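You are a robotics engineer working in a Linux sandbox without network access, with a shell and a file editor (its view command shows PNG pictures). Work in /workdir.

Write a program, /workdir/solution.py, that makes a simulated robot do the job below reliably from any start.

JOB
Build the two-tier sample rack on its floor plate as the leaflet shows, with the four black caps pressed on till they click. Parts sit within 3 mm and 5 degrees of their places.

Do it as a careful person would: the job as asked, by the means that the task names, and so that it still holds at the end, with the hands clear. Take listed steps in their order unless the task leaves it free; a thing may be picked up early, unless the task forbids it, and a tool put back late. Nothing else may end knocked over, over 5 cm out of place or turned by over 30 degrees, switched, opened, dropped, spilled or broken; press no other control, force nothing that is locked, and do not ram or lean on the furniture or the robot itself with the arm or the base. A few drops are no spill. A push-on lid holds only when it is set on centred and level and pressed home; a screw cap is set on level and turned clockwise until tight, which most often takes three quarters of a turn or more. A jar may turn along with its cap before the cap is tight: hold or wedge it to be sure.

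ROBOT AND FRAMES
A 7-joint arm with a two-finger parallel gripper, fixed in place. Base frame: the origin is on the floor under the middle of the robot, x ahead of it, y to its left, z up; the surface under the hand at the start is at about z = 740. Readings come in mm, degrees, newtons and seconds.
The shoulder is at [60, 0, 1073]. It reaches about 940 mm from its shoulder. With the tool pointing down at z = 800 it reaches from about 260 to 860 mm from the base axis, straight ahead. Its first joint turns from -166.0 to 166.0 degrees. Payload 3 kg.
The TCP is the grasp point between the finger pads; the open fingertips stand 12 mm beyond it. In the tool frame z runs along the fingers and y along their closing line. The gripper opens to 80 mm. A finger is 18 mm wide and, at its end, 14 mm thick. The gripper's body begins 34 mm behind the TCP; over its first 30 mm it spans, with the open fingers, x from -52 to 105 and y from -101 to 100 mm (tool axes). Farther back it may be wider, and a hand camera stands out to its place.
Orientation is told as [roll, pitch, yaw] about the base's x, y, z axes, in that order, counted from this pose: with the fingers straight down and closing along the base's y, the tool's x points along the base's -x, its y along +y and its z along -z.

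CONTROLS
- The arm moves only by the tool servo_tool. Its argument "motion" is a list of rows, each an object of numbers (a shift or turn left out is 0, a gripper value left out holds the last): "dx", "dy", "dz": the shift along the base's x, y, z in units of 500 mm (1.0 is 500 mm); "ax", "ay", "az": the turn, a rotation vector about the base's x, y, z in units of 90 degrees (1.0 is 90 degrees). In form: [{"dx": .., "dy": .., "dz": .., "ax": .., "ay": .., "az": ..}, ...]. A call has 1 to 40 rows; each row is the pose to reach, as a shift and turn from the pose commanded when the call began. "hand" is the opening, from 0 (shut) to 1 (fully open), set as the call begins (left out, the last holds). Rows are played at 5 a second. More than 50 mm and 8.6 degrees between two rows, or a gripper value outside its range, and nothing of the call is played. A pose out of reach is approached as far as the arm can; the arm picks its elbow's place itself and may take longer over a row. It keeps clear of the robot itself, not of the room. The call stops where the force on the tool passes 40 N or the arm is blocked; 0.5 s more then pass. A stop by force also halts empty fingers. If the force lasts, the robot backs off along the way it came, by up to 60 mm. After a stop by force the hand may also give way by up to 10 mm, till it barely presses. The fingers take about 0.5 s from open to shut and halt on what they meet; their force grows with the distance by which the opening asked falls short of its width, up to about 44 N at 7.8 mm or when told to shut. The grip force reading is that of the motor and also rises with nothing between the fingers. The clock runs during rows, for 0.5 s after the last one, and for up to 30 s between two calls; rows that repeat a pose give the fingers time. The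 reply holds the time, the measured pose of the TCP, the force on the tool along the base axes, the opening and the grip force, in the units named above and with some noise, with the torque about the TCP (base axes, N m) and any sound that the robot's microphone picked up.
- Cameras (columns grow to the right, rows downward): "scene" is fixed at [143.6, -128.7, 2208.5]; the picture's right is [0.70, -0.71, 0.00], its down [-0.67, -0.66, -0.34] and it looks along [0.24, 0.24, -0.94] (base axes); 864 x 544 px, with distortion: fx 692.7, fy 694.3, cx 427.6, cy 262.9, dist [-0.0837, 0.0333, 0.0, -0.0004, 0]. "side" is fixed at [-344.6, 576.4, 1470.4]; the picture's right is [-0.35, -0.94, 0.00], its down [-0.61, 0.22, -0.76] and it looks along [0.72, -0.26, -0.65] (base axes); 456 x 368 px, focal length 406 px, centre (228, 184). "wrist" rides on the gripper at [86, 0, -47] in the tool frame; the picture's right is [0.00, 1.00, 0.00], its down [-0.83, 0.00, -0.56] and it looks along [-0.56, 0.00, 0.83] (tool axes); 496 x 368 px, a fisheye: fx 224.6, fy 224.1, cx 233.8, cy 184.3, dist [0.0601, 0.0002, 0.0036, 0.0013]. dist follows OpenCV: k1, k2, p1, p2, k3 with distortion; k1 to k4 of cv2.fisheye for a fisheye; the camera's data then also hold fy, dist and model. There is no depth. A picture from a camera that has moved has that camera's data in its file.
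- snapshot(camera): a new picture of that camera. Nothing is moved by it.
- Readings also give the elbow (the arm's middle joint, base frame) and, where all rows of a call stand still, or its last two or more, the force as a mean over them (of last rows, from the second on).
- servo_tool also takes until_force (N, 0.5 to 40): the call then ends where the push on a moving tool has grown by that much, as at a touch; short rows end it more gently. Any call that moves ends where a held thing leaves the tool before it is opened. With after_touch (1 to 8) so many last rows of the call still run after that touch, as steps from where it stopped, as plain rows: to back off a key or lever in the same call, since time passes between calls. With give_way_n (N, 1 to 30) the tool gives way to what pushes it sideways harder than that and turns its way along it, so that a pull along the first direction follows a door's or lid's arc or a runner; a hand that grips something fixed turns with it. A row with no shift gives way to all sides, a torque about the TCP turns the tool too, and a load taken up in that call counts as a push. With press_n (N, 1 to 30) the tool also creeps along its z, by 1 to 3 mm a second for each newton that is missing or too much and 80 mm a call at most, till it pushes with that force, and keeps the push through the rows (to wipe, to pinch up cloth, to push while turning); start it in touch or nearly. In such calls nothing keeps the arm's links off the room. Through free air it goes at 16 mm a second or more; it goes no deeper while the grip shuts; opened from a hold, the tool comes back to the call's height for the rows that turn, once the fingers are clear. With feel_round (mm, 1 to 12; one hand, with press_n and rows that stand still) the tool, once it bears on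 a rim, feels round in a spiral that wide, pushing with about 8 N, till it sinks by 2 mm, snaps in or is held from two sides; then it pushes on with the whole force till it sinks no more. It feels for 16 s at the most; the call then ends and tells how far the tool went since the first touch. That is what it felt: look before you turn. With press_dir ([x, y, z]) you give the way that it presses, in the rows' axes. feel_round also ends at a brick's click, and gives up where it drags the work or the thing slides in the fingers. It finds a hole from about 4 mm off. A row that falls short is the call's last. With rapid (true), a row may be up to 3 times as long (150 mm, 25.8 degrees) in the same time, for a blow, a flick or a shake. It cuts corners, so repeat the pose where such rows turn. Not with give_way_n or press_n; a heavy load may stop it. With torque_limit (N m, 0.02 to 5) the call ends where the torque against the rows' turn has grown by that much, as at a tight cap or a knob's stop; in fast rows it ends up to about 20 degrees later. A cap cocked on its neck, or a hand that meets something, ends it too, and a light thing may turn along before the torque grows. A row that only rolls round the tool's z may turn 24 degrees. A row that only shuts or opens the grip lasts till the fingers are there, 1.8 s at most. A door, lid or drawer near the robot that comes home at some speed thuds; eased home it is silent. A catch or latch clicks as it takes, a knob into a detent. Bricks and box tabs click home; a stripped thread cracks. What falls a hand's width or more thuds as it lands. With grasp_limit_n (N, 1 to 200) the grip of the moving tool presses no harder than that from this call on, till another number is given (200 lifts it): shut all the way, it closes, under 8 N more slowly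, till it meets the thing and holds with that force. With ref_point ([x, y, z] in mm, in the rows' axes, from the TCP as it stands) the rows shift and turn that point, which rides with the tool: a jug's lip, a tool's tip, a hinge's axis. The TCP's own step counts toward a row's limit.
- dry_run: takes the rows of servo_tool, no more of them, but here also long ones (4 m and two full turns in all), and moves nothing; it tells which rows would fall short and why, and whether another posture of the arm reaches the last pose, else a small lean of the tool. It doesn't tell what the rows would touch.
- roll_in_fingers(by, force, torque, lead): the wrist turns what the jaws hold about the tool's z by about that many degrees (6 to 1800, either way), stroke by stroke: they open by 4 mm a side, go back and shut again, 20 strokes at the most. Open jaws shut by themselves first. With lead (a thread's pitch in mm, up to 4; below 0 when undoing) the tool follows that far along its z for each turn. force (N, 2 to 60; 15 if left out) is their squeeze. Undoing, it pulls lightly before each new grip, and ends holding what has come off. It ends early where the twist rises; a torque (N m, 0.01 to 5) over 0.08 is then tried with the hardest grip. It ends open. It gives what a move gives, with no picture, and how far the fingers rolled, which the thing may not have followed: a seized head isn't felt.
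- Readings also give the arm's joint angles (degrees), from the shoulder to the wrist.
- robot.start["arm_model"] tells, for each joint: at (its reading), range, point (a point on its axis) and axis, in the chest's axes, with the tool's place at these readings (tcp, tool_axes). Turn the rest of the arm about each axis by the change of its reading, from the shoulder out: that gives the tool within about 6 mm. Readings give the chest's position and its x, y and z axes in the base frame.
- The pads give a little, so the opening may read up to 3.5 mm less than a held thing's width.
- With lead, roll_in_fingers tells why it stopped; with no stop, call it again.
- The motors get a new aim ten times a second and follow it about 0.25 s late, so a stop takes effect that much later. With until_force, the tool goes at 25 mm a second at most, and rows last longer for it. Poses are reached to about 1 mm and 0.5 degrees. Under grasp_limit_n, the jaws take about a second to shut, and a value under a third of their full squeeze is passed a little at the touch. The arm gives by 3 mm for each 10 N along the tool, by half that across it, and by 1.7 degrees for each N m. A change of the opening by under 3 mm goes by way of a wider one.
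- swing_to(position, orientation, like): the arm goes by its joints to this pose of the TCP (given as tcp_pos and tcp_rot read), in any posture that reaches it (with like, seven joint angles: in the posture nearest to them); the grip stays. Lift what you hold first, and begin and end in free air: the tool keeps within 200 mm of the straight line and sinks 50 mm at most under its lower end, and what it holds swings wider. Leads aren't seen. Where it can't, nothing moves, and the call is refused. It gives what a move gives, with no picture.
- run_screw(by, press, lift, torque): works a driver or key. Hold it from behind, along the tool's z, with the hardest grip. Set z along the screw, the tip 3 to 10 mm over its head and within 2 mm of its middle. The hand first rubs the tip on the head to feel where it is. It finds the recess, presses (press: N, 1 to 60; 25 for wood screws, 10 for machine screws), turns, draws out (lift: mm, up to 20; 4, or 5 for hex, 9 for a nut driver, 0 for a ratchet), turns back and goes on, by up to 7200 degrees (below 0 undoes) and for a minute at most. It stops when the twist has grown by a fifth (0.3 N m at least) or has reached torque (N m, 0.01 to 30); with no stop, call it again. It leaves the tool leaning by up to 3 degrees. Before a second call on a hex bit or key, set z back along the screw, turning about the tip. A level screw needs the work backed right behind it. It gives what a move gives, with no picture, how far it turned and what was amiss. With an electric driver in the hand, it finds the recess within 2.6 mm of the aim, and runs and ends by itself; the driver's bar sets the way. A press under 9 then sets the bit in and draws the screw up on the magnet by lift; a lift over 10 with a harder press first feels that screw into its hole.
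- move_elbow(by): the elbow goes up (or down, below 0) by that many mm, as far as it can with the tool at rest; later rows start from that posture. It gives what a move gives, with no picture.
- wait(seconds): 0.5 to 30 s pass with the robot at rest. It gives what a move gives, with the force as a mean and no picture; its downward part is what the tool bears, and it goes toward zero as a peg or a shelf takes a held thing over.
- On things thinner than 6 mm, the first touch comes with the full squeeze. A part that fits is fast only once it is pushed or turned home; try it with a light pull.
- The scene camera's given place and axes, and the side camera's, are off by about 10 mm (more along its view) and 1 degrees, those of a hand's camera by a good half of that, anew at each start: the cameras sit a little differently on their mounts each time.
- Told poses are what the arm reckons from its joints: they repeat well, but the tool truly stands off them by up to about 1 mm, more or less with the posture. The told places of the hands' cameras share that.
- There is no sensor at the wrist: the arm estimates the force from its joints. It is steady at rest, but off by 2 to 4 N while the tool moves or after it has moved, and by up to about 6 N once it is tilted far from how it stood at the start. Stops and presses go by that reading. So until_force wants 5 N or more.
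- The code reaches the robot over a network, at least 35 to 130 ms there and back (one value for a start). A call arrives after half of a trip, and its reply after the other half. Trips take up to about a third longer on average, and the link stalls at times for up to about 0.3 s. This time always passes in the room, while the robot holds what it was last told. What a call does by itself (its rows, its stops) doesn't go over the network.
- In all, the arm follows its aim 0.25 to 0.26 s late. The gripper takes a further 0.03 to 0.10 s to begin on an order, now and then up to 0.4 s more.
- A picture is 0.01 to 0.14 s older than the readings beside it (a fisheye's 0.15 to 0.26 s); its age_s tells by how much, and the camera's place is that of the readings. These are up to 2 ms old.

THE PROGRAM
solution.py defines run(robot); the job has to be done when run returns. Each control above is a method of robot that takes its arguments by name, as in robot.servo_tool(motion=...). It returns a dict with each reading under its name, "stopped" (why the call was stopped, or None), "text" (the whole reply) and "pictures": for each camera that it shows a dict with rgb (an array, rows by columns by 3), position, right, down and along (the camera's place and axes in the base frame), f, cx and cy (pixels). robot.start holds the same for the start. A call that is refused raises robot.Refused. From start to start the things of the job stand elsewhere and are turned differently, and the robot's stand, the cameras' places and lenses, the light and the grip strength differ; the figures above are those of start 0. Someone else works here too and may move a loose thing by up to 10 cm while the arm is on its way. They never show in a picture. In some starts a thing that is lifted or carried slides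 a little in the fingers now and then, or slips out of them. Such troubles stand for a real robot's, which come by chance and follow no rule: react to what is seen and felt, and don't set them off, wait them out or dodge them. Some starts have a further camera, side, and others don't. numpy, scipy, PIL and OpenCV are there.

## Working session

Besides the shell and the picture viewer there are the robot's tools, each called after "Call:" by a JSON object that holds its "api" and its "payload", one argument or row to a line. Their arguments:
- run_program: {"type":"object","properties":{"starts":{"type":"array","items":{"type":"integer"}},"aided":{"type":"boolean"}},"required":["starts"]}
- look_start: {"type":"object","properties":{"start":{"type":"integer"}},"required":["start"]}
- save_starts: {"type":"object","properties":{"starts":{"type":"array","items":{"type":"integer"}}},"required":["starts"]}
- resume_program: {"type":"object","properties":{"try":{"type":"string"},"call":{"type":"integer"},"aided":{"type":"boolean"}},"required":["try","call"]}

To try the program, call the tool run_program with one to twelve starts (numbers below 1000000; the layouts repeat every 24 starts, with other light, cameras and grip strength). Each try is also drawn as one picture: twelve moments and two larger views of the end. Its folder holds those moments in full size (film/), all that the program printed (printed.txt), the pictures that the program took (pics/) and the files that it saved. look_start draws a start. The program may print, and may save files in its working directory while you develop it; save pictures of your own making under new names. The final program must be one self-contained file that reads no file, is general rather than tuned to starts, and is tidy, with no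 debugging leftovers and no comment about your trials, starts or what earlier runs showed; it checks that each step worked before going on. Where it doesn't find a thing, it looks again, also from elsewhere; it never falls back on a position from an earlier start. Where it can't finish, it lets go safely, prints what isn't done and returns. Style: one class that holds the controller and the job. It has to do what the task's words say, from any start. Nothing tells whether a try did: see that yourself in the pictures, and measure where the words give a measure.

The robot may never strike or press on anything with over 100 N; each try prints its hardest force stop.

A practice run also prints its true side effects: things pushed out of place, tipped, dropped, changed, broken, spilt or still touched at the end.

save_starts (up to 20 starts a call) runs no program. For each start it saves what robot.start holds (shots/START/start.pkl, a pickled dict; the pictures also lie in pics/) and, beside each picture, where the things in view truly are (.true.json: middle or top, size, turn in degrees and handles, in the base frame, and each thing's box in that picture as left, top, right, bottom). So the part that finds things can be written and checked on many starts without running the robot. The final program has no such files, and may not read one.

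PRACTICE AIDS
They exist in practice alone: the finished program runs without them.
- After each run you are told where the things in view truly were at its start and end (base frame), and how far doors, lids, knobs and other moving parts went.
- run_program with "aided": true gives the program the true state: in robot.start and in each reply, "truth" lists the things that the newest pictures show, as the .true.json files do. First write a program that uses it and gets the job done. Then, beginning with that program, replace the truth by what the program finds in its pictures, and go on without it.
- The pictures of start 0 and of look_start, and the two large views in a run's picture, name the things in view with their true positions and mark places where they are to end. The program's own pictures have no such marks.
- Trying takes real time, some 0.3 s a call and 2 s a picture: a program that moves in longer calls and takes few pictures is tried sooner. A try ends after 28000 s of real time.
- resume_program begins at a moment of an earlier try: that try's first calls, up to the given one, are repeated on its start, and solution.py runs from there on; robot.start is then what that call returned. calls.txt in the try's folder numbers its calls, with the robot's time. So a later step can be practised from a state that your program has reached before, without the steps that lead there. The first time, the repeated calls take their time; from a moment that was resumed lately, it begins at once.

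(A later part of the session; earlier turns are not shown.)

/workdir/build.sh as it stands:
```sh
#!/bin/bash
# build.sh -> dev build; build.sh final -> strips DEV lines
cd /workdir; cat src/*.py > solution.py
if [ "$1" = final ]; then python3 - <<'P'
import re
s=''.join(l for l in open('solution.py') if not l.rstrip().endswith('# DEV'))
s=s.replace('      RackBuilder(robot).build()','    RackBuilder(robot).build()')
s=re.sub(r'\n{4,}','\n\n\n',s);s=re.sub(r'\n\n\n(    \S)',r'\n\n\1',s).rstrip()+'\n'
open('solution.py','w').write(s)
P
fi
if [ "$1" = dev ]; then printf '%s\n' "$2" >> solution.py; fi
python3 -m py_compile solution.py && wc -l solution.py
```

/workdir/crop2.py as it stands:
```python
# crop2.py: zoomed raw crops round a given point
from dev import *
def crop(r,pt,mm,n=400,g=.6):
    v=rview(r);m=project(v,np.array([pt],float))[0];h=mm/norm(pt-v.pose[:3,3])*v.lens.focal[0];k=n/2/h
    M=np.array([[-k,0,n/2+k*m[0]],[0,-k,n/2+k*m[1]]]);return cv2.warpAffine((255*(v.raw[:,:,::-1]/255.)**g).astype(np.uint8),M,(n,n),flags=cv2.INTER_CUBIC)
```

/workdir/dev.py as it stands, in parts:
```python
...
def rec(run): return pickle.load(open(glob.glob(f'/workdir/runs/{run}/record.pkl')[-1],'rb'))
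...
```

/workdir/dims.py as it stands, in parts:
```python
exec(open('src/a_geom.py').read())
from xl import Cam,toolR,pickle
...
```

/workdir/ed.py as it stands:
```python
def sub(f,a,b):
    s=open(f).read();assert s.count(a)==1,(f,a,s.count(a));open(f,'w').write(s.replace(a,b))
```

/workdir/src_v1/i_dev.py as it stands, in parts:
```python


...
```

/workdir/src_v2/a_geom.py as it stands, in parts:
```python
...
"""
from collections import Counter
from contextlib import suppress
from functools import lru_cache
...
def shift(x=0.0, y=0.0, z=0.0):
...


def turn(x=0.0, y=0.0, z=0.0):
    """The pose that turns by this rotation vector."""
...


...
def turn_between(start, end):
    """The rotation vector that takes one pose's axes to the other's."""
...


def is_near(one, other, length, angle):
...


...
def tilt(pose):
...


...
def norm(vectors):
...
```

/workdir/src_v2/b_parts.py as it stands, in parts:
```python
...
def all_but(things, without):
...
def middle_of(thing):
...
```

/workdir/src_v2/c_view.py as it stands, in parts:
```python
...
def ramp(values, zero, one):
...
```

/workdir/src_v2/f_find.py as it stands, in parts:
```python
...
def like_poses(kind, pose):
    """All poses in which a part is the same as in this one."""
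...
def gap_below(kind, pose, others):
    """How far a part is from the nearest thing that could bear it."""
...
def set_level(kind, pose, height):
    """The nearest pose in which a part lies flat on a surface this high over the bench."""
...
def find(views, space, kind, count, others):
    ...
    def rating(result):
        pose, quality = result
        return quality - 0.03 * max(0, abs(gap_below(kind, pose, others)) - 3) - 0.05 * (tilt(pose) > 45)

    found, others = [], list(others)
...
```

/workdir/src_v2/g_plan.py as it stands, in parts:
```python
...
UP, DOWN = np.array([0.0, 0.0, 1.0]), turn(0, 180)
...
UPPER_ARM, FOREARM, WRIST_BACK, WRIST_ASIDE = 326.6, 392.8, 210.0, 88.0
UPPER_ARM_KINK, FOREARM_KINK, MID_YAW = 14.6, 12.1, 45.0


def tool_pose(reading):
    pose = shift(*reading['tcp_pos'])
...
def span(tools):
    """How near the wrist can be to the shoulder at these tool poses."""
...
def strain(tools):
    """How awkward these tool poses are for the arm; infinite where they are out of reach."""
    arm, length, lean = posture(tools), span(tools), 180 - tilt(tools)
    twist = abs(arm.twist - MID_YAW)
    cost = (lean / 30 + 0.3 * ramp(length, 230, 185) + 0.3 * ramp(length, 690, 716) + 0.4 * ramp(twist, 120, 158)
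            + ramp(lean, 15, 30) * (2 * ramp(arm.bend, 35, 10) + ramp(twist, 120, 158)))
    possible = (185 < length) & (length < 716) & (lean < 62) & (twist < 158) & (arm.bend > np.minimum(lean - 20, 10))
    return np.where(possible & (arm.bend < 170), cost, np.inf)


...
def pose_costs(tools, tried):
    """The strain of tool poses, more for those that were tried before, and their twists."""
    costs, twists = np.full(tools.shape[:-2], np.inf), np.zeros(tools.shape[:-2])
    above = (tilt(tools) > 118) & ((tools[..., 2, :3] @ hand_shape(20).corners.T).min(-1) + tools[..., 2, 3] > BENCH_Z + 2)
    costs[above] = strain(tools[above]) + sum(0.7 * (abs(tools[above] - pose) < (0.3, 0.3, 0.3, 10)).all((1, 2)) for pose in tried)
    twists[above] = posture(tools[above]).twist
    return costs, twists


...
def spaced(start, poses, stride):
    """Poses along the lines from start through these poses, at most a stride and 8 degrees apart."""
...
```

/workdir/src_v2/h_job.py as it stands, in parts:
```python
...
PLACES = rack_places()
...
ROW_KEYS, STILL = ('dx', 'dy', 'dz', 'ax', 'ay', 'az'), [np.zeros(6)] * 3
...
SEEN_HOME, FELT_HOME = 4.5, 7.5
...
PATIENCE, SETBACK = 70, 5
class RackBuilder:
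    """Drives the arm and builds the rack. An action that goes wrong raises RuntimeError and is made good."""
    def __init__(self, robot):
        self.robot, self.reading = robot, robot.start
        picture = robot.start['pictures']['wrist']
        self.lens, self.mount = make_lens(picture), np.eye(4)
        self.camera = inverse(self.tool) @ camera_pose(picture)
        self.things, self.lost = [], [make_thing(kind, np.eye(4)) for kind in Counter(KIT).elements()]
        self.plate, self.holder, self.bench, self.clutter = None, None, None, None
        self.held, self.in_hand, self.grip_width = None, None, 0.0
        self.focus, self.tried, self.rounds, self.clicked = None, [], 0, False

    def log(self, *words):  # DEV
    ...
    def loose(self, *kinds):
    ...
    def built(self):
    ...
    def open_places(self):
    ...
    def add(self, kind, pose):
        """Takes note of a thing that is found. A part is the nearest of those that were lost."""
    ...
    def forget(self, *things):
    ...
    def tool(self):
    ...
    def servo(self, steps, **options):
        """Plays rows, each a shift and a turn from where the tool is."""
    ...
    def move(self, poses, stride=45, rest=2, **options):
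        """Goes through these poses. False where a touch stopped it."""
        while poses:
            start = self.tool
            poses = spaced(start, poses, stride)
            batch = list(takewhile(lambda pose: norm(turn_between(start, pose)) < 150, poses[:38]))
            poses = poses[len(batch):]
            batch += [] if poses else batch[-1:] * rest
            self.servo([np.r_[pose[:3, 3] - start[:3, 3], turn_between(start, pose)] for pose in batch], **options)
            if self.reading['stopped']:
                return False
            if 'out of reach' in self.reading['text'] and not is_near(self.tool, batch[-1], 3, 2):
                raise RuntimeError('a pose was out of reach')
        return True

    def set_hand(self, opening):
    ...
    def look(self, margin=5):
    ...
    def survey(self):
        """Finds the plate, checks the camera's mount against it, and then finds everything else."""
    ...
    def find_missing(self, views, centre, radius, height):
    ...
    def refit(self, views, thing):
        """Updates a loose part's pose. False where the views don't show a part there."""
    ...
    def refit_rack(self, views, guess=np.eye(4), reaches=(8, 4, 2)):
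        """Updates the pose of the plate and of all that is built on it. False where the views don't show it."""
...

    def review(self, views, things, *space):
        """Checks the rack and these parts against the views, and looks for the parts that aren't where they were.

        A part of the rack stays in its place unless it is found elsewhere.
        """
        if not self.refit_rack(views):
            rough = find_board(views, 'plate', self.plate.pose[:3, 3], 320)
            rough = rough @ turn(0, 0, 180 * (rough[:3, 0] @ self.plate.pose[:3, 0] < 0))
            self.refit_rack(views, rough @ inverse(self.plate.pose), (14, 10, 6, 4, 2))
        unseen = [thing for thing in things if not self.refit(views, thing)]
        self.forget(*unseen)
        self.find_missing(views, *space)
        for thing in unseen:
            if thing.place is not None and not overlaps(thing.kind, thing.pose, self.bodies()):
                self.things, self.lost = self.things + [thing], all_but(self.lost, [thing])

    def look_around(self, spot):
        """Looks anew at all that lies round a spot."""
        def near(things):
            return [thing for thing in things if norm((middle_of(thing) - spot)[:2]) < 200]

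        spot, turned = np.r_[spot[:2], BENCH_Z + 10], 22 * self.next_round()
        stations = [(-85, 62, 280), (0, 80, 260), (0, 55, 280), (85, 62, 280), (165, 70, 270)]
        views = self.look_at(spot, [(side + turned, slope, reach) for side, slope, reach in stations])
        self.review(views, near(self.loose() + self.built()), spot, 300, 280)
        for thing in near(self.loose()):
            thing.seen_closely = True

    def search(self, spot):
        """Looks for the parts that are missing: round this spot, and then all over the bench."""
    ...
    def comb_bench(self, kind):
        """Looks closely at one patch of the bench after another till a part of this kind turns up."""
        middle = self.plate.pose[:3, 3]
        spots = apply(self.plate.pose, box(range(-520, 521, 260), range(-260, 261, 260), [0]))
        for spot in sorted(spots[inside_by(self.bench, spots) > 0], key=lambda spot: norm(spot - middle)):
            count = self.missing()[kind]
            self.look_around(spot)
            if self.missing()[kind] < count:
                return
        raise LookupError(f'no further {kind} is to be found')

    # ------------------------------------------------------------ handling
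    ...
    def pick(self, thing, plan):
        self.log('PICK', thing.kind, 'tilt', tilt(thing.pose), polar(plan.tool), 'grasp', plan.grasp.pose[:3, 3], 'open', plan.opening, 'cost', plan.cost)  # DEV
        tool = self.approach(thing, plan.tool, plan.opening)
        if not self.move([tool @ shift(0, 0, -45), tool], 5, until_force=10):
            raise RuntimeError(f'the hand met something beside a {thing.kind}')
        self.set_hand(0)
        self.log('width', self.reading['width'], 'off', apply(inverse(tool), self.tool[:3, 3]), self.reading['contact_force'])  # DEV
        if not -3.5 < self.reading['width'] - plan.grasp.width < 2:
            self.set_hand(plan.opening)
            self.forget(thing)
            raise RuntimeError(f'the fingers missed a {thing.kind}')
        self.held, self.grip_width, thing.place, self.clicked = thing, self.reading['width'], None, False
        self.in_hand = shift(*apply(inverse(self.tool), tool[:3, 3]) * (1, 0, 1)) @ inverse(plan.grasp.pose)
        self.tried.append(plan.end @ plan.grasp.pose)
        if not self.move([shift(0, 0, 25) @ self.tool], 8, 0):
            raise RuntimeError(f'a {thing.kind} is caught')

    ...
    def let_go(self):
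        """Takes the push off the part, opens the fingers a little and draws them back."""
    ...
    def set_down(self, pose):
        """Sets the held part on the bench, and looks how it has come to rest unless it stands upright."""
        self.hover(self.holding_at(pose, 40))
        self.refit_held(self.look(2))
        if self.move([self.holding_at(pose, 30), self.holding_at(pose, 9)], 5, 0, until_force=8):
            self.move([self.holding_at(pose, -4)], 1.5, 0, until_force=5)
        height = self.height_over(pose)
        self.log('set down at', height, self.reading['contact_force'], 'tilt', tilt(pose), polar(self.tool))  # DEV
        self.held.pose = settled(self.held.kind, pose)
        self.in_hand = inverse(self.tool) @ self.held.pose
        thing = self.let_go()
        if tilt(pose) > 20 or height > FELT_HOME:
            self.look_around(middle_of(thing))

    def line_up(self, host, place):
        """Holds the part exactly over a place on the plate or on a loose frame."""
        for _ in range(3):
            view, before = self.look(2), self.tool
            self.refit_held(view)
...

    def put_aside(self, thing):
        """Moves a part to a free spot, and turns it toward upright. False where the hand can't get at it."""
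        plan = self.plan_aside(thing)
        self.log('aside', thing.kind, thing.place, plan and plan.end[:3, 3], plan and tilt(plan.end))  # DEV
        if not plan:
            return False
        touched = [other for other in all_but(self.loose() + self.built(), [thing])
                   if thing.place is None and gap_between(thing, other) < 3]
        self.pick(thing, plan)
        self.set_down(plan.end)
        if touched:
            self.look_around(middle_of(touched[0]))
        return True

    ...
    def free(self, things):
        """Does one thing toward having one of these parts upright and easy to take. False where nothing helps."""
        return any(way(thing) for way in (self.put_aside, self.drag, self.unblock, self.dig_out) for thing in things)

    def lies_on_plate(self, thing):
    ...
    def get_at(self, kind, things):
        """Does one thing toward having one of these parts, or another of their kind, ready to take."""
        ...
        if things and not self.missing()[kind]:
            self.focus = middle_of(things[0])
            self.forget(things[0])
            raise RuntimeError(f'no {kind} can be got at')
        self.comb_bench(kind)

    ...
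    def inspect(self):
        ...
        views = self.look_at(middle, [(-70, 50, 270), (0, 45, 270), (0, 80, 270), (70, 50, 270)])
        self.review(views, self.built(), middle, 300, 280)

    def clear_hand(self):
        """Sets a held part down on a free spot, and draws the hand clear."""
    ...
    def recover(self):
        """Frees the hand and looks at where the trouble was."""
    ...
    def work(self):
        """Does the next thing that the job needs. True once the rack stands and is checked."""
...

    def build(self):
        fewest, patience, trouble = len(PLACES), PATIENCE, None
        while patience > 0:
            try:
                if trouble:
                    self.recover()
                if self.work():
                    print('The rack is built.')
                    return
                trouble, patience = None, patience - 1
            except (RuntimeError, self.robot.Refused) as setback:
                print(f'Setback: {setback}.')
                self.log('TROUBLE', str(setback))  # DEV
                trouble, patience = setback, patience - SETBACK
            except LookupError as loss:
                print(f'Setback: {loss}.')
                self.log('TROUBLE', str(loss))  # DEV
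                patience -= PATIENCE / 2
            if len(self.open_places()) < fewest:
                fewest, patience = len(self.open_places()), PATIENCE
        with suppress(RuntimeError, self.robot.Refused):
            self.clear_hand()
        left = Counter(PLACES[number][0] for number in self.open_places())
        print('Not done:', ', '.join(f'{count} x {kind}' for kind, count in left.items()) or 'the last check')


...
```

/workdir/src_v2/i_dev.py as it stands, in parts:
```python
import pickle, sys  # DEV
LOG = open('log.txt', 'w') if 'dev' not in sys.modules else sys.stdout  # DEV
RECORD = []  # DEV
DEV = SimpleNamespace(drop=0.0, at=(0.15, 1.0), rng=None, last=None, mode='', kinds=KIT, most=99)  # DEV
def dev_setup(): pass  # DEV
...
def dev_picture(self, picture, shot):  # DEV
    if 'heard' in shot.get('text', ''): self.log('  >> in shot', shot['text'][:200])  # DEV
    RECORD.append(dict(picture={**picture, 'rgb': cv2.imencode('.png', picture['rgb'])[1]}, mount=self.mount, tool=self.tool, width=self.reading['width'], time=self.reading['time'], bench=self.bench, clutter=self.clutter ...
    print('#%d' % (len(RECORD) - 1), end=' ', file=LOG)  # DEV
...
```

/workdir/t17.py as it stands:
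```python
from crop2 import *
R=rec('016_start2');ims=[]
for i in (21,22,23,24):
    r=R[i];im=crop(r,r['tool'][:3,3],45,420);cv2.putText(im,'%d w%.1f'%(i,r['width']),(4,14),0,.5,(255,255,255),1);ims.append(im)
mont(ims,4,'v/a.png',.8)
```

View /workdir/v/a.png

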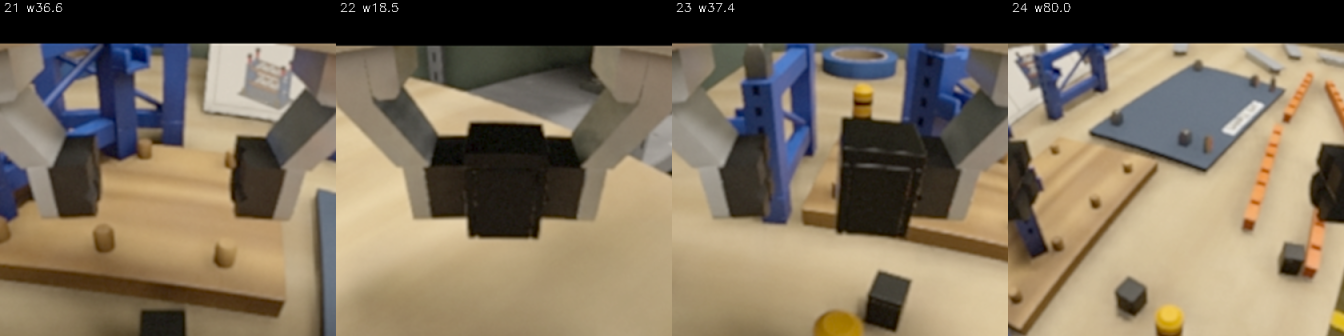

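```bash
cd /workdir && cat > /tmp/e1.py <<'E'
from ed import sub
g,h,f,a='src/g_plan.py','src/h_job.py','src/f_find.py','src/a_geom.py'
sub(a,"from collections import Counter\n","import re\nfrom collections import Counter\n")
sub(g,'''    twist = abs(arm.twist - MID_YAW)
    cost = (lean / 30 + 0.3 * ramp(length, 230, 185) + 0.3 * ramp(length, 690, 716) + 0.4 * ramp(twist, 120, 158)
            + ramp(lean, 15, 30) * (2 * ramp(arm.bend, 35, 10) + ramp(twist, 120, 158)))
    possible = (185 < length) & (length < 716) & (lean < 62) & (twist < 158) & (arm.bend > np.minimum(lean - 20, 10))
''','''    twist, farthest = abs(arm.twist - MID_YAW), np.maximum(length, span(tools @ shift(0, 0, -RUN_IN)))
    cost = (lean / 30 + 0.3 * ramp(length, 230, 185) + 0.3 * ramp(farthest, 690, 716) + 0.4 * ramp(twist, 120, 158)
            + ramp(lean, 15, 30) * (2 * ramp(arm.bend, 35, 10) + ramp(twist, 120, 158)))
    possible = (185 < length) & (farthest < 716) & (lean < 62) & (twist < 158) & (arm.bend > np.minimum(lean - 20, 10))
''')
sub(g,"UPPER_ARM_KINK, FOREARM_KINK, MID_YAW = 14.6, 12.1, 45.0\n","UPPER_ARM_KINK, FOREARM_KINK, MID_YAW = 14.6, 12.1, 45.0\n# The last stretch of the way to a part, which the hand goes along its fingers.\nRUN_IN = 45.0\n")
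sub(g,'''    costs[above] = strain(tools[above]) + sum(0.7 * (abs(tools[above] - pose) < (0.3, 0.3, 0.3, 10)).all((1, 2)) for pose in tried)
''','''    times = sum((abs(tools[above] - pose) < (0.3, 0.3, 0.3, 10)).all((1, 2)) for pose in tried)
    costs[above] = strain(tools[above]) + np.take([0, 0.7, 3, np.inf], times, mode='clip')
''')
sub(h,'''        """Goes through these poses. False where a touch stopped it."""
        while poses:
            start = self.tool
            poses = spaced(start, poses, stride)
            batch = list(takewhile(lambda pose: norm(turn_between(start, pose)) < 150, poses[:38]))
            poses = poses[len(batch):]
            batch += [] if poses else batch[-1:] * rest
            self.servo([np.r_[pose[:3, 3] - start[:3, 3], turn_between(start, pose)] for pose in batch], **options)
            if self.reading['stopped']:
                return False
            if 'out of reach' in self.reading['text'] and not is_near(self.tool, batch[-1], 3, 2):
                raise RuntimeError('a pose was out of reach')
        return True
''','''        """Goes through these poses, or past those that are just out of reach. False where a touch stopped it."""
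        shortfalls = 0
        while poses:
            start = self.tool
            poses = spaced(start, poses, stride)
            batch = list(takewhile(lambda pose: norm(turn_between(start, pose)) < 150, poses[:38]))
            batch += batch[-1:] * rest * (len(batch) == len(poses))
            self.servo([np.r_[pose[:3, 3] - start[:3, 3], turn_between(start, pose)] for pose in batch], **options)
            if self.reading['stopped']:
                return False
            short_row = re.search(r'out of reach.*?row (\\d+)', self.reading['text'])
            if short_row and not is_near(self.tool, batch[-1], 3, 2):
                batch, shortfalls = batch[:int(short_row[1])], shortfalls + 1
                if shortfalls > 6 or not is_near(self.tool, batch[-1], 25, 8):
                    raise RuntimeError('a pose was out of reach')
            poses = poses[len(batch):]
        return True
''')
sub(h,'''        if not self.move([tool @ shift(0, 0, -45), tool], 5, until_force=10):
            raise RuntimeError(f'the hand met something beside a {thing.kind}')
''','''        if not self.move([tool @ shift(0, 0, -RUN_IN), tool], 5, until_force=10) or not is_near(self.tool, tool, 3, 2):
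            raise RuntimeError(f'the fingers did not get round a {thing.kind}')
''')
sub(h,'''    def review(self, views, things, *space):
        """Checks the rack and these parts against the views, and looks for the parts that aren't where they were.

        A part of the rack stays in its place unless it is found elsewhere.
        """
        if not self.refit_rack(views):
''','''    def review(self, views, things, spot):
        """Checks these parts, and the rack if it is near, against views of a spot, and looks there for missing parts.

        A part of the rack stays in its place unless it is found elsewhere.
        """
        if norm(spot[:2] - self.plate.pose[:2, 3]) < 240 and not self.refit_rack(views):
''')
sub(h,"        self.find_missing(views, *space)\n","        self.find_missing(views, spot, 300, 280)\n")
sub(h,"self.review(views, near(self.loose() + self.built()), spot, 300, 280)","self.review(views, near(self.loose() + self.built()), spot)")
sub(h,"self.review(views, self.built(), middle, 300, 280)","self.review(views, self.built(), middle)")
sub(f,'''        return quality - 0.03 * max(0, abs(gap_below(kind, pose, others)) - 3) - 0.05 * (tilt(pose) > 45)
''','''        unlikely = 0.05 * (tilt(pose) > 45) + 0.25 * (tilt(pose) > 135 and kind == 'bollard')
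        return quality - unlikely - 0.03 * max(0, abs(gap_below(kind, pose, others)) - 3)
''')
sub(h,'''        """Sets the held part on the bench, and looks how it has come to rest unless it stands upright."""
''','''        """Sets the held part on the bench, feels that it has left the fingers, and looks how it has come to rest."""
''')
sub(h,'''        thing = self.let_go()
        if tilt(pose) > 20 or height > FELT_HOME:
            self.look_around(middle_of(thing))
''','''        thing = self.let_go()
        self.set_hand(0)
        if self.reading['width'] > self.grip_width - 4:
            self.held = thing
            raise RuntimeError(f'a {thing.kind} clings to a finger')
        if tilt(pose) > 20 or height > FELT_HOME or not self.refit([self.look()], thing):
            self.look_around(middle_of(thing))
''')
sub(h,'''        self.set_down(plan.end)
        if touched:
''','''        self.set_down(plan.end)
        self.tried = []
        if touched:
''')
sub(h,'''    def put_aside(self, thing):
''','''    def look_closer(self, thing):
        """Finds out from near by how a part lies. False where it is upright or that has been done."""
        if thing.seen_closely or tilt(thing.pose) < 15:
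            return False
        self.forget(thing)
        self.look_around(middle_of(thing))
        return True

    def put_aside(self, thing):
''')
sub(h,'''        return any(way(thing) for way in (self.put_aside, self.drag, self.unblock, self.dig_out) for thing in things)
''','''        ways = self.look_closer, self.put_aside, self.drag, self.unblock, self.dig_out
        return any(way(thing) for way in ways for thing in things)
''')
sub(h,'''            self.focus = middle_of(things[0])
            self.forget(things[0])
''','''            self.focus, self.tried = middle_of(things[0]), []
            self.forget(things[0])
''')
sub(h,'''        raise LookupError(f'no further {kind} is to be found')
''','''        self.patience -= PATIENCE / 3
        raise RuntimeError(f'no further {kind} is to be found')
''')
sub(h,"self.focus, self.tried, self.rounds, self.clicked = None, [], 0, False","self.focus, self.tried, self.rounds, self.clicked, self.patience = None, [], 0, False, PATIENCE")
s=open(h).read();i=s.index('    def build(self):');j=s.index('        left = Counter(PLACES')
s=s[:i]+'''    def build(self):
        fewest, troubled = len(PLACES), False
        while self.patience > 0:
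            try:
                if troubled:
                    self.recover()
                if self.work():
                    print('The rack is built.')
                    return
                troubled, self.patience = False, self.patience - 1
            except Exception as setback:
                print(f'Setback: {setback}.')
                self.log('TROUBLE', str(setback), '' if type(setback) is RuntimeError else 'BUG ' + traceback.format_exc())  # DEV
                troubled, self.patience = True, self.patience - SETBACK
            if len(self.open_places()) < fewest:
                fewest, self.patience = len(self.open_places()), PATIENCE
            if len(PLACES) - fewest >= DEV.until or self.reading['time'] > DEV.limit: break  # DEV
        with suppress(RuntimeError, self.robot.Refused):
            self.clear_hand()
'''+s[j:]
open(h,'w').write(s)
sub('src/i_dev.py','import pickle, sys','import pickle, sys, traceback')
sub('src/i_dev.py','most=99)','most=99, until=99, limit=5000)')
E
PYTHONPATH=. python3 /tmp/e1.py && ./build.sh && cat x8.py
```

```text
1912 solution.py
DEV.mode = 'all'
def work(self):
    if self.clutter is None:
        self.survey(); self.focus = self.holder.pose[:3, 3]; self.search(self.focus)
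    if self.unsorted_frames(): self.sort_frames()
    return not self.unsorted_frames()
RackBuilder.work = work
```

```bash
cd /workdir && cat > x10.py <<'E'
DEV.n = 0
def work(self):
    if self.clutter is None:
        self.survey(); self.focus = self.holder.pose[:3, 3]; self.search(self.focus)
    self.patience = 50
    DEV.n += 1
    caps = self.loose('cap')
    self.put_aside(caps[DEV.n % len(caps)])
    return DEV.n > 15
RackBuilder.work = work
E
./build.sh dev "$(cat x10.py)"
```

```text
1922 solution.py
```

Call:
{"api": "run_program", "payload": {
  "starts": [2,3],
  "aided": true
}}

```text
start 2: the program ran to its end; ended at 664 s after 329 calls; force stops 0; side effects: none; picture: runs/018_start2/film.png
truly, at the start (base frame, mm): rack floor plate middle [417.0, 384.0, 756.0], turned -50.0 degrees; end frame middle [318.0, 702.0, 800.0], turned 51.0 degrees; end frame middle [493.0, 538.0, 800.0], turned -142.0 degrees; rack beam middle [245.0, 370.0, 751.0], turned -38.0 degrees; rack beam middle [423.0, 207.0, 751.0], turned -44.0 degrees; deck bar middle [683.0, 313.0, 748.0], turned 66.0 degrees; deck bar middle [571.0, 194.0, 748.0], turned 94.0 degrees; deck bar middle [635.0, 89.0, 748.0], turned 68.0 degrees; end frame middle [134.0, 715.0, 800.0], turned 139.0 degrees; end frame middle [245.0, 632.0, 815.0], turned -78.0 degrees; rack beam middle [174.0, 339.0, 751.0], turned -39.0 degrees; rack beam middle [369.0, 164.0, 751.0], turned -24.0 degrees; deck bar middle [821.0, 119.0, 748.0], turned -83.0 degrees; deck bar middle [571.0, -1.0, 748.0], turned 155.0 degrees; deck bar middle [766.0, 183.0, 748.0], turned 141.0 degrees; guard bollard middle [246.0, 767.0, 763.0], turned 62.0 degrees
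truly, at the end (base frame, mm): rack floor plate middle [417.0, 384.0, 756.0], turned -50.0 degrees; end frame middle [318.0, 702.0, 800.0], turned 51.0 degrees; end frame middle [493.0, 538.0, 800.0], turned -142.0 degrees; rack beam middle [245.0, 370.0, 751.0], turned -38.0 degrees; rack beam middle [423.0, 207.0, 751.0], turned -44.0 degrees; deck bar middle [683.0, 313.0, 748.0], turned 66.0 degrees; deck bar middle [571.0, 194.0, 748.0], turned 94.0 degrees; deck bar middle [635.0, 89.0, 748.0], turned 68.0 degrees; end frame middle [134.0, 715.0, 800.0], turned 139.0 degrees; end frame middle [245.0, 632.0, 815.0], turned -78.0 degrees; rack beam middle [174.0, 339.0, 751.0], turned -39.0 degrees; rack beam middle [369.0, 164.0, 751.0], turned -24.0 degrees; deck bar middle [821.0, 119.0, 748.0], turned -83.0 degrees; deck bar middle [571.0, -1.0, 748.0], turned 155.0 degrees; deck bar middle [766.0, 183.0, 748.0], turned 141.0 degrees; guard bollard middle [246.0, 767.0, 763.0], turned 62.0 degrees
Setback: a cap slipped out of the fingers.
Setback: a cap slipped out of the fingers.
The rack is built.

start 3: the program ran to its end; ended at 422 s after 220 calls; force stops 0; side effects: sr cap3 is still touched; picture: runs/018_start3/film.png
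truly, at the start (base frame, mm): rack floor plate middle [601.0, -109.0, 756.0], turned -94.0 degrees; end frame middle [368.0, 183.0, 800.0], turned -80.0 degrees; end frame middle [614.0, 164.0, 815.0], turned -95.0 degrees; rack beam middle [412.0, 13.0, 751.0], turned 67.0 degrees; rack beam middle [332.0, -382.0, 751.0], turned 101.0 degrees; deck bar middle [457.0, -480.0, 748.0], turned 174.0 degrees; deck bar middle [607.0, -431.0, 748.0], turned -63.0 degrees; deck bar middle [662.0, -333.0, 748.0], turned -108.0 degrees; end frame middle [642.0, 237.0, 815.0], turned -127.0 degrees; end frame middle [580.0, 386.0, 800.0], turned 129.0 degrees; rack beam middle [306.0, 19.0, 751.0], turned -101.0 degrees; rack beam middle [445.0, -240.0, 751.0], turned -103.0 degrees; deck bar middle [464.0, -384.0, 748.0], turned -83.0 degrees; deck bar middle [359.0, -531.0, 748.0], turned -114.0 degrees; deck bar middle [589.0, -551.0, 748.0], turned -88.0 degrees; guard bollard middle [440.0, 293.0, 763.0], turned -134.0 degrees
truly, at the end (base frame, mm): rack floor plate middle [601.0, -109.0, 756.0], turned -94.0 degrees; end frame middle [368.0, 183.0, 800.0], turned -80.0 degrees; end frame middle [614.0, 164.0, 815.0], turned -95.0 degrees; rack beam middle [412.0, 13.0, 751.0], turned 67.0 degrees; rack beam middle [332.0, -382.0, 751.0], turned 101.0 degrees; deck bar middle [457.0, -480.0, 748.0], turned 174.0 degrees; deck bar middle [607.0, -431.0, 748.0], turned -63.0 degrees; deck bar middle [662.0, -333.0, 748.0], turned -108.0 degrees; end frame middle [642.0, 237.0, 815.0], turned -127.0 degrees; end frame middle [580.0, 386.0, 800.0], turned 129.0 degrees; rack beam middle [306.0, 19.0, 751.0], turned -101.0 degrees; rack beam middle [445.0, -240.0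, 751.0], turned -103.0 degrees; deck bar middle [464.0, -384.0, 748.0], turned -83.0 degrees; deck bar middle [359.0, -531.0, 748.0], turned -114.0 degrees; deck bar middle [589.0, -551.0, 748.0], turned -88.0 degrees; guard bollard middle [440.0, 293.0, 763.0], turned -134.0 degrees
Setback: a cap clings to a finger.
Setback: a cap clings to a finger.
Setback: a cap clings to a finger.
Setback: a cap clings to a finger.
Setback: a cap clings to a finger.
Setback: a cap clings to a finger.
Setback: a cap clings to a finger.
Setback: a cap clings to a finger.
Setback: a cap clings to a finger.
Setback: a cap clings to a finger.
Not done: 2 x bollard, 4 x frame, 4 x beam, 6 x bar, 4 x cap
```

```bash
cd /workdir && grep -v swung runs/018_start3/log.txt | cut -c1-150 | sed -n 1,60p; grep -E 'width|set down' runs/018_start2/log.txt | awk '{printf "%s ", ($2=="width"?$3:"("$5")")}'
```

```text
#14 #15   54 mount [4.4, 1.7, -5.4] [-0.0, -0.1, -0.3] plate [600.7, -108.2, 740.0] -94.36 q 0.88
  54 missing {}
  54 aside cap None [376.7, 451.8, 740.0] 0.0
  54 PICK cap tilt 0.0 [495.8, 25.5, 757.9, -9.4, -11.7, -38.9] grasp [0.8, -0.0, 17.9] open 37 cost 1.26
#16   91 refit cap None [509.4, 212.5, 740.0] by 2.37 q 0.86
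  97 width 18.4 off [-0.4, 0.7, 0.1] [-0.5, 0.6, 0.3]
#17  103 in hand by [-0.0, 0.1, -1.0] [-0.0, -0.0, 0.0] q 0.36
 110 set down at 1.0 [0.3, 1.9, 0.8] tilt 0.0 [551.9, 55.0, 757.9, -6.4, -13.7, -25.0]
#18  115 refit cap None [376.8, 452.4, 740.0] by 0.7 q 0.9
 115 aside cap None [520.7, -492.2, 740.0] 0.0
 115 PICK cap tilt 0.0 [450.8, 44.2, 764.0, 0.0, -0.0, -106.9] grasp [-0.0, 0.0, 24.0] open 37 cost 0.8
#19  123 refit cap None [384.8, 313.0, 740.0] by 2.39 q 0.84
 129 width 18.6 off [-0.5, 0.4, 0.4] [0.0, 1.1, 0.7]
#20  138 in hand by [0.0, 0.6, -0.9] [-0.0, 0.0, 0.1] q 0.81
 144 set down at 0.95 [0.8, 3.0, -2.7] tilt 0.0 [674.2, -46.9, 763.6, -0.0, -0.2, -73.1]
#21  148 refit cap None [522.0, -492.7, 740.0] by 2.0 q 0.81
 148 aside cap None [360.7, -604.2, 740.0] 0.0
 148 PICK cap tilt 0.0 [378.4, 44.3, 764.0, -0.0, -0.0, -106.4] grasp [0.0, -0.0, 24.0] open 37 cost 0.8
#22  157 refit cap None [332.3, 263.1, 740.0] by 1.9 q 0.89
 163 width 18.4 off [-1.2, -0.2, -0.2] [1.4, 1.1, 0.2]
#23  172 in hand by [0.0, 0.8, -0.9] [-0.0, 0.0, 0.1] q 0.95
 178 set down at 0.75 [-1.7, 1.9, 0.6] tilt 0.0 [675.4, -63.7, 764.0, -0.1, 0.1, -56.0]
#24  182 refit cap None [360.3, -603.8, 740.0] by 1.15 q 0.7
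 182 aside cap None [360.7, -252.2, 740.0] 0.0
 182 PICK cap tilt 0.0 [520.0, 48.6, 755.0, 0.0, -0.0, 105.8] grasp [0.0, 0.0, 15.0] open 37 cost 0.08
#25  198 refit cap None [403.6, 388.6, 740.0] by 1.53 q 0.95
 204 width 18.6 off [0.6, -0.2, -0.6] [1.0, 0.7, -0.4]
#26  211 in hand by [0.0, 0.0, 0.3] [-0.0, -0.0, 0.0] q 0.44
 216 set down at -0.17 [-1.3, 1.4, -1.3] tilt 0.0 [392.0, -40.1, 755.7, 0.2, 0.0, 70.1]
#27  221 refit cap None [359.2, -252.1, 740.0] by 1.76 q 0.97
 221 aside cap None [376.7, 435.8, 740.0] 0.0
 221 PICK cap tilt 0.0 [552.3, 55.0, 755.0, -0.0, 0.0, 64.9] grasp [0.0, 0.0, 15.0] open 37 cost 0.02
#28  226 refit cap None [375.5, 451.9, 740.0] by 1.49 q 0.97
 232 width 18.6 off [0.4, -0.8, -0.2] [-0.3, 0.6, -0.2]
#29  235 in hand by [0.0, 0.0, -0.7] [0.0, -0.0, -0.0] q 0.44
 241 set down at 0.74 [1.2, 0.1, -1.1] tilt 0.0 [538.3, 53.9, 755.2, 0.0, -0.0, 66.0]
#30  246 refit cap None [372.6, 433.7, 740.0] by 4.62 q 0.97
 246 aside cap None [520.7, -492.2, 740.0] 0.0
 246 PICK cap tilt 0.0 [675.4, -46.8, 755.0, 0.0, 0.0, 20.1] grasp [0.0, 0.0, 15.0] open 37 cost 0.03
#31  255 refit cap None [522.1, -492.4, 740.0] by 0.79 q 0.8
 261 width 18.4 off [0.4, -0.2, 0.5] [-1.0, 0.1, 0.6]
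#32  264 in hand by [0.0, 0.0, -0.7] [0.0, -0.0, -0.0] q 0.77
 270 set down at 0.82 [-1.5, 1.7, -0.5] tilt 0.0 [673.8, -46.9, 754.6, -0.1, 0.4, 46.9]
#33  274 refit cap None [520.0, -491.9, 740.0] by 0.85 q 0.84
 274 aside cap None [360.7, -604.2, 740.0] 0.0
 274 PICK cap tilt 0.0 [674.4, -63.6, 755.0, 0.0, -0.0, 30.9] grasp [0.0, 0.0, 15.0] open 37 cost 0.02
#34  276 refit cap None [362.2, -602.6, 740.0] by 2.97 q 0.81
 282 width 18.2 off [0.2, -0.1, -0.3] [0.1, -0.5, 0.0]
#35  285 in hand by [0.0, 0.0, -0.7] [0.0, -0.0, -0.0] q 0.64
 290 set down at 0.8 [-1.4, 2.4, 0.3] tilt 0.0 [674.4, -63.5, 755.4, 0.2, -0.1, 33.5]
 294 TROUBLE a cap clings to a finger 
#36  297 in hand by [0.0, 0.0, -1.1] [0.0, -0.0, -0.0] q 0.5
 302 set down at 1.2 [-0.1, 1.5, 0.1] tilt 0.0 [674.4, -63.6, 755.5, 0.2, -0.1, 33.6]
 307 TROUBLE a cap clings to a finger 
#37  310 in hand by [0.0, 0.0, -0.9] [-0.0, -0.0, -0.0] q 0.69
 314 set down at 0.74 [-1.4, 0.0, -0.7] tilt 0.0 [674.0, -63.6, 755.3, 0.2, -0.1, 33.6]
 319 TROUBLE a cap clings to a finger 
#38  322 in hand by [0.0, 0.0, -0.6] [-0.0, -0.0, 0.0] q 0.61
 327 set down at 0.67 [-0.6, 1.4, 1.2] tilt 0.0 [673.6, -63.6, 755.4, 0.2, -0.1, 33.6]
 333 TROUBLE a cap clings to a finger 
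18.8 (1.14) 18.7 (1.3) 19.0 (1.18) 18.7 18.7 (1.44) 18.8 (0.6) 18.5 (0.26) 19.0 (1.19) 18.7 (1.0) 18.8 (1.2) 18.5 (0.84) 18.8 18.8 (1.29) 18.7 (2.95) 18.7 (1.33) 18.7 (1.09) 
```

```bash
cd /workdir && awk '$2>278 && $2<300' runs/018_start3/calls.txt; sed -i "s/016_start2/018_start3/; s/(21,22,23,24)/(32,35,36,40)/; s/,45,420/,28,420/" t17.py; python3 t17.py; cat xl.py | head -40
```

```text
131 280.7 s servo_tool
132 282.1 s servo_tool
133 283.4 s servo_tool
134 284.6 s servo_tool
135 284.7 s snapshot
136 287.6 s servo_tool
137 289.8 s servo_tool
138 291.0 s servo_tool
139 292.9 s servo_tool
140 294.3 s servo_tool
141 295.7 s servo_tool
142 296.9 s servo_tool
143 297.0 s snapshot
144 299.9 s servo_tool
import numpy as np, cv2, pickle, time
from scipy.spatial.transform import Rotation as Rot
R0=np.diag([-1.,1,-1])
def rz(a): return Rot.from_euler('z',a,degrees=True).as_matrix()
def ry(a): return Rot.from_euler('y',a,degrees=True).as_matrix()
def rx(a): return Rot.from_euler('x',a,degrees=True).as_matrix()
def toolR(rpy): return Rot.from_euler('xyz',rpy,degrees=True).as_matrix()@R0
class Cam:
    def __init__(s,d):
        s.d=d;s.p=np.array(d['position'],float)
        R=np.array([d['right'],d['down'],d['along']],float).T
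        u,_,vt=np.linalg.svd(R);s.R=u@vt
        s.fx=d['f'];s.fy=d.get('fy',d['f']);s.c=np.array([d['cx'],d['cy']]);s.k=np.array(d.get('dist',np.zeros(5)),float);s.fish=d.get('model')=='fisheye'
        s.K=np.array([[s.fx,0,s.c[0]],[0,s.fy,s.c[1]],[0,0,1]]);s.rgb=d.get('rgb')
    def proj(s,P):
        q=(np.asarray(P,float).reshape(-1,3)-s.p)@s.R
        if s.fish:
            r=np.hypot(q[:,0],q[:,1])+1e-9;t=np.arctan2(r,q[:,2]);k=s.k
            td=t*(1+k[0]*t**2+k[1]*t**4+k[2]*t**6+k[3]*t**8)
            return q[:,:2]*(td/r)[:,None]*[s.fx,s.fy]+s.c
        return cv2.projectPoints(q,np.zeros(3),np.zeros(3),s.K,s.k)[0].reshape(-1,2)
    def ray(s,uv):
        uv=np.asarray(uv,float).reshape(-1,2)
        if s.fish:
            m=(uv-s.c)/[s.fx,s.fy];td=np.linalg.norm(m,axis=1)+1e-9;t=td.copy();k=s.k
            for _ in range(12):
                t-=(t*(1+k[0]*t**2+k[1]*t**4+k[2]*t**6+k[3]*t**8)-td)/(1+3*k[0]*t**2+5*k[1]*t**4+7*k[2]*t**6+9*k[3]*t**8)
            q=np.c_[m/td[:,None]*np.sin(t)[:,None],np.cos(t)]
        else:
            m=cv2.undistortPoints(uv.reshape(-1,1,2),s.K,s.k).reshape(-1,2);q=np.c_[m,np.ones(len(m))];q/=np.linalg.norm(q,axis=1)[:,None]
        return q@s.R.T
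    def onz(s,uv,z):
        d=s.ray(uv);return s.p+d*((z-s.p[2])/d[:,2])[:,None]
CAMP=np.array([86.,0,-47]);CAMR=np.array([[0,1,0],[-0.8285,0,-0.56],[-0.56,0,0.8285]]).T
class X:
    def __init__(s,robot):
        s.r=robot;s.last=robot.start;s.sync();s.shots=[]
    def sync(s):
        s.p=np.array(s.last['tcp_pos'],float);s.R=toolR(s.last['tcp_rot'])
    def go(s,p=None,R=None,step=45,ang=8,hold=0,**kw):
```

View /workdir/v/a.png

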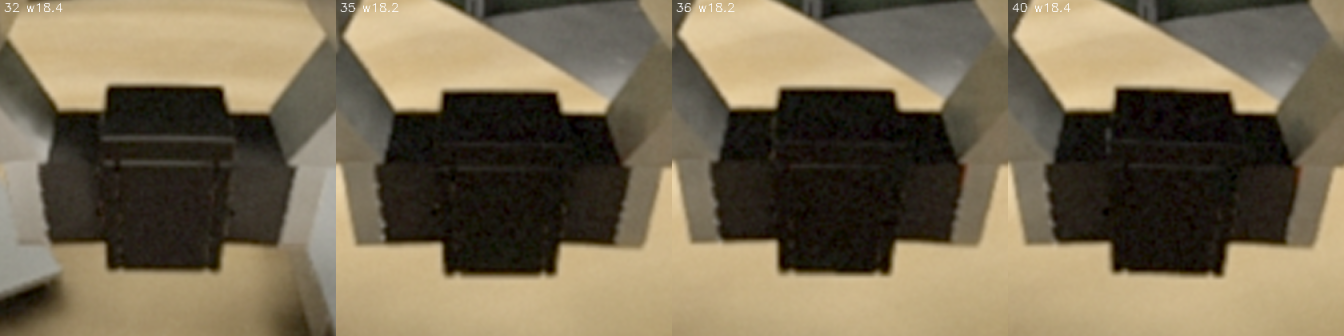

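```bash
cd /workdir && cat > x11.py <<'E'
def build(self):
    up = self.tool; down = shift(0, 0, -70) @ up
    def still(tag):
        self.move([up], 15); self.set_hand(0); print(tag, self.reading['width']); return self.reading['width'] > 5
    def a():
        self.move([down], 10); self.set_hand(80)
    def b():
        self.move([down], 10); self.set_hand(30); self.move([shift(0, 0, -3) @ down], 1); print(self.reading['contact_force'], self.tool[2, 3])
    def c():
        self.move([down], 10); self.set_hand(30); self.move([shift(0, 0, -2) @ down @ turn(0, 0, 20), shift(0, 0, -2) @ down @ shift(10)], 3); print(self.reading['contact_force'], self.tool[2, 3])
    def d():
        self.move([shift(0, 0, 6) @ down], 10); self.set_hand(40); self.move([shift(0, 0, 2) @ down @ turn(0, 20), shift(0, 0, 2) @ down @ turn(0, -20)], 4); print(self.reading['contact_force'], self.tool[2, 3])
    def e():
        self.move([shift(0, 0, 6) @ down], 10); self.set_hand(40); self.servo([(0,0,30,0,0,0),(0,0,0,0,0,0)]*3, rapid=True)
    for f in (a, b, c, d, e):
        f()
        if not still(f.__name__): break
RackBuilder.build = build
def init(self, robot):
    self.robot, self.reading, self.held, self.clicked = robot, robot.start, None, False
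RackBuilder.__init__ = init
E
./build.sh dev "$(cat x11.py)"
```

```text
1933 solution.py
```

Call:
{"api": "resume_program", "payload": {
  "try": "018_start3",
  "call": 140
}}

```text
start 3: the program ran to its end; ended at 322 s after 14 calls; force stops 0; side effects: none; picture: runs/019_start3/film.png
truly, at the start (base frame, mm): rack floor plate middle [601.0, -109.0, 756.0], turned -94.0 degrees; end frame middle [368.0, 183.0, 800.0], turned -80.0 degrees; end frame middle [614.0, 164.0, 815.0], turned -95.0 degrees; rack beam middle [412.0, 13.0, 751.0], turned 67.0 degrees; rack beam middle [332.0, -382.0, 751.0], turned 101.0 degrees; deck bar middle [457.0, -480.0, 748.0], turned 174.0 degrees; deck bar middle [607.0, -431.0, 748.0], turned -63.0 degrees; deck bar middle [662.0, -333.0, 748.0], turned -108.0 degrees; end frame middle [642.0, 237.0, 815.0], turned -127.0 degrees; end frame middle [580.0, 386.0, 800.0], turned 129.0 degrees; rack beam middle [306.0, 19.0, 751.0], turned -101.0 degrees; rack beam middle [445.0, -240.0, 751.0], turned -103.0 degrees; deck bar middle [464.0, -384.0, 748.0], turned -83.0 degrees; deck bar middle [359.0, -531.0, 748.0], turned -114.0 degrees; deck bar middle [589.0, -551.0, 748.0], turned -88.0 degrees; guard bollard middle [440.0, 293.0, 763.0], turned -134.0 degrees
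truly, at the end (base frame, mm): rack floor plate middle [601.0, -109.0, 756.0], turned -94.0 degrees; end frame middle [368.0, 183.0, 800.0], turned -80.0 degrees; end frame middle [614.0, 164.0, 815.0], turned -95.0 degrees; rack beam middle [412.0, 13.0, 751.0], turned 67.0 degrees; rack beam middle [332.0, -382.0, 751.0], turned 101.0 degrees; deck bar middle [457.0, -480.0, 748.0], turned 174.0 degrees; deck bar middle [607.0, -431.0, 748.0], turned -63.0 degrees; deck bar middle [662.0, -333.0, 748.0], turned -108.0 degrees; end frame middle [642.0, 237.0, 815.0], turned -127.0 degrees; end frame middle [580.0, 386.0, 800.0], turned 129.0 degrees; rack beam middle [306.0, 19.0, 751.0], turned -101.0 degrees; rack beam middle [445.0, -240.0, 751.0], turned -103.0 degrees; deck bar middle [464.0, -384.0, 748.0], turned -83.0 degrees; deck bar middle [360.0, -530.0, 748.0], turned -114.0 degrees; deck bar middle [589.0, -551.0, 748.0], turned -88.0 degrees; guard bollard middle [440.0, 293.0, 763.0], turned -134.0 degrees
a 18.4
[-1.5, 1.8, 7.0] 754.9
b 18.4
[0.4, 0.8, 2.1] 754.1
c 0.0
```

```bash
cd /workdir && cat > x12.py <<'E'
def build(self):
    down = self.tool; rng = np.random.default_rng(1)
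    for limit in (15, 25, 200):
        out = []
        for n in range(26):
            at = down @ turn(0, 0, -90 * (n // 4 % 2)) @ shift(rng.uniform(-1.5, 1.5), rng.uniform(-1, 1), rng.uniform(-1, 0.5)) @ turn(0, 0, rng.uniform(-3, 3))
            self.move([shift(0, 0, 40) @ at, at], 15, hand=37 / 80)
            self.servo(STILL, hand=0.0, grasp_limit_n=limit); w = self.reading['width'], self.reading['finger_force']
            self.move([shift(0, 0, 10) @ at, at], 5); w += self.reading['width'], self.reading['finger_force']
            self.set_hand(28); self.move([shift(0, 0, 40) @ at], 20); self.servo(STILL, hand=0.0, grasp_limit_n=200)
            out.append(w)
            if self.reading['width'] > 5: print(limit, 'CLING', n, out[-3:]); return
            self.set_hand(37)
        print(limit, 'fine', np.min(out, 0), np.max(out, 0))
RackBuilder.build = build
def init(self, robot):
    self.robot, self.reading, self.held, self.clicked = robot, robot.start, None, False
RackBuilder.__init__ = init
E
./build.sh dev "$(cat x12.py)"
```

```text
1930 solution.py
```

Call:
{"api": "resume_program", "payload": {
  "try": "018_start3",
  "call": 131
}}

```text
start 3: the program ran to its end; ended at 448 s after 97 calls; force stops 0; side effects: sr cap3 is still touched; picture: runs/020_start3/film.png
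truly, at the start (base frame, mm): rack floor plate middle [601.0, -109.0, 756.0], turned -94.0 degrees; end frame middle [368.0, 183.0, 800.0], turned -80.0 degrees; end frame middle [614.0, 164.0, 815.0], turned -95.0 degrees; rack beam middle [412.0, 13.0, 751.0], turned 67.0 degrees; rack beam middle [332.0, -382.0, 751.0], turned 101.0 degrees; deck bar middle [457.0, -480.0, 748.0], turned 174.0 degrees; deck bar middle [607.0, -431.0, 748.0], turned -63.0 degrees; deck bar middle [662.0, -333.0, 748.0], turned -108.0 degrees; end frame middle [642.0, 237.0, 815.0], turned -127.0 degrees; end frame middle [580.0, 386.0, 800.0], turned 129.0 degrees; rack beam middle [306.0, 19.0, 751.0], turned -101.0 degrees; rack beam middle [445.0, -240.0, 751.0], turned -103.0 degrees; deck bar middle [464.0, -384.0, 748.0], turned -83.0 degrees; deck bar middle [359.0, -531.0, 748.0], turned -114.0 degrees; deck bar middle [589.0, -551.0, 748.0], turned -88.0 degrees; guard bollard middle [440.0, 293.0, 763.0], turned -134.0 degrees
truly, at the end (base frame, mm): rack floor plate middle [601.0, -109.0, 756.0], turned -94.0 degrees; end frame middle [368.0, 183.0, 800.0], turned -80.0 degrees; end frame middle [614.0, 164.0, 815.0], turned -95.0 degrees; rack beam middle [412.0, 13.0, 751.0], turned 67.0 degrees; rack beam middle [332.0, -382.0, 751.0], turned 101.0 degrees; deck bar middle [457.0, -480.0, 748.0], turned 174.0 degrees; deck bar middle [607.0, -431.0, 748.0], turned -63.0 degrees; deck bar middle [662.0, -333.0, 748.0], turned -108.0 degrees; end frame middle [642.0, 237.0, 815.0], turned -127.0 degrees; end frame middle [580.0, 386.0, 800.0], turned 129.0 degrees; rack beam middle [306.0, 19.0, 751.0], turned -101.0 degrees; rack beam middle [445.0, -240.0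, 751.0], turned -103.0 degrees; deck bar middle [464.0, -384.0, 748.0], turned -83.0 degrees; deck bar middle [359.0, -531.0, 748.0], turned -114.0 degrees; deck bar middle [589.0, -551.0, 748.0], turned -88.0 degrees; guard bollard middle [440.0, 293.0, 763.0], turned -134.0 degrees
15 CLING 13 [(18.8, 12.6, 18.8, 12.6), (18.8, 12.5, 18.8, 12.6), (18.8, 13.2, 18.8, 13.0)]
```

```bash
cd /workdir && cat > mkres.py <<'E'
# mkres.py RUN IDX : python that restores the believed state of recorded picture IDX in a resumed try
from dev import *
import base64,zlib
r=rec(sys.argv[1])[int(sys.argv[2])]
st={k:r[k] for k in ('mount','bench','clutter','tone','things')};st['more']=r.get('more')
print('''
import base64, zlib
ST = pickle.loads(zlib.decompress(base64.b64decode(%r)))
init0 = RackBuilder.__init__
def init(self, robot):
    robot.start.update(robot.wait(seconds=0.5)); robot.start['pictures'] = robot.snapshot(camera='wrist')['pictures']
    init0(self, robot)
    self.mount, self.bench, self.clutter, self.lens.bench = ST['mount'], ST['bench'], ST['clutter'], ST['tone']
    for n, (k, p, place) in enumerate(ST['things']):
        t = self.add(k, p); t.place = place
        if ST['more']: t.latches, t.caps = ST['more'][n]
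        for _ in t.caps: self.lost.remove([l for l in self.lost if l.kind == 'cap'][0]) if 0 else setattr(self, 'lost', all_but(self.lost, [l for l in self.lost if l.kind == 'cap'][:1]))
        if k in ('plate', 'holder'): setattr(self, k, t)
    self.focus = self.tool[:3, 3]
RackBuilder.__init__ = init
'''%base64.b64encode(zlib.compress(pickle.dumps(st))).decode())
E
python3 - <<'E'
from ed import sub
sub('src/i_dev.py',"truth=shot.get('truth')))","truth=shot.get('truth'), more=[(t.latches, list(t.caps)) for t in self.things]))")
E
cat > x12.py <<'E'
def build(self):
    rng = np.random.default_rng(2)
    cap = min(self.loose('cap'), key=lambda c: norm(c.pose[:3, 3] - self.tool[:3, 3])); home = self.tool @ DOWN @ shift(0, 0, -15); home = set_level('cap', home, 0)
    for z, back in ((15, 0), (21, 0)):
        out = ''
        for n in range(45):
            self.move([shift(0, 0, 70) @ home @ DOWN], 25, hand=37 / 80)
            if out[-1:] != '.' or n % 6 == 0:
                if not self.refit([self.look()], cap): print('lost', z, out); return
            pose = min(like_poses('cap', cap.pose), key=lambda p: norm(turn_between(p, home)))
            err = shift(rng.uniform(-1.5, 1.5), 0, rng.uniform(-1, 0.5)) 
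            at = pose @ shift(0, 0, z) @ DOWN @ err @ shift(0, rng.uniform(-1, 1)) @ turn(0, 0, rng.uniform(-3, 3))
            self.move([shift(0, 0, 30) @ at, at], 15); self.set_hand(0)
            at = home @ shift(0, 0, z) @ DOWN @ err; cap.pose = home
            self.move([shift(0, 0, 10) @ at, at], 5)
            self.set_hand(28); self.move([shift(0, 0, 40) @ at], 20, 0); self.set_hand(0)
            if self.reading['width'] < 5: out += '.'; continue
            out += 'C'
            low = shift(0, 0, -1.5) @ at
            for tag, way in (('x', [low @ shift(6), low @ shift(-6), low]), ('t', [low @ turn(0, 0, 20), low]), ('c', [low @ turn(0, 0, 20), low @ shift(10), low]), ('r', [at @ turn(10), at @ turn(-10), at]), ('p', [at @ turn(0, 15), at @ turn(0, -15), at])):
                self.move([at], 10); self.set_hand(30); self.move([low] + way, 3); self.move([shift(0, 0, 40) @ at], 20, 0); self.set_hand(0); out += tag
                if self.reading['width'] < 5: break
            else: print('stuck', z, out); return
        print(z, out)
RackBuilder.build = build
E
./build.sh dev "$(python3 mkres.py 018_start3 34; cat x12.py)"
```

```text
1953 solution.py
```

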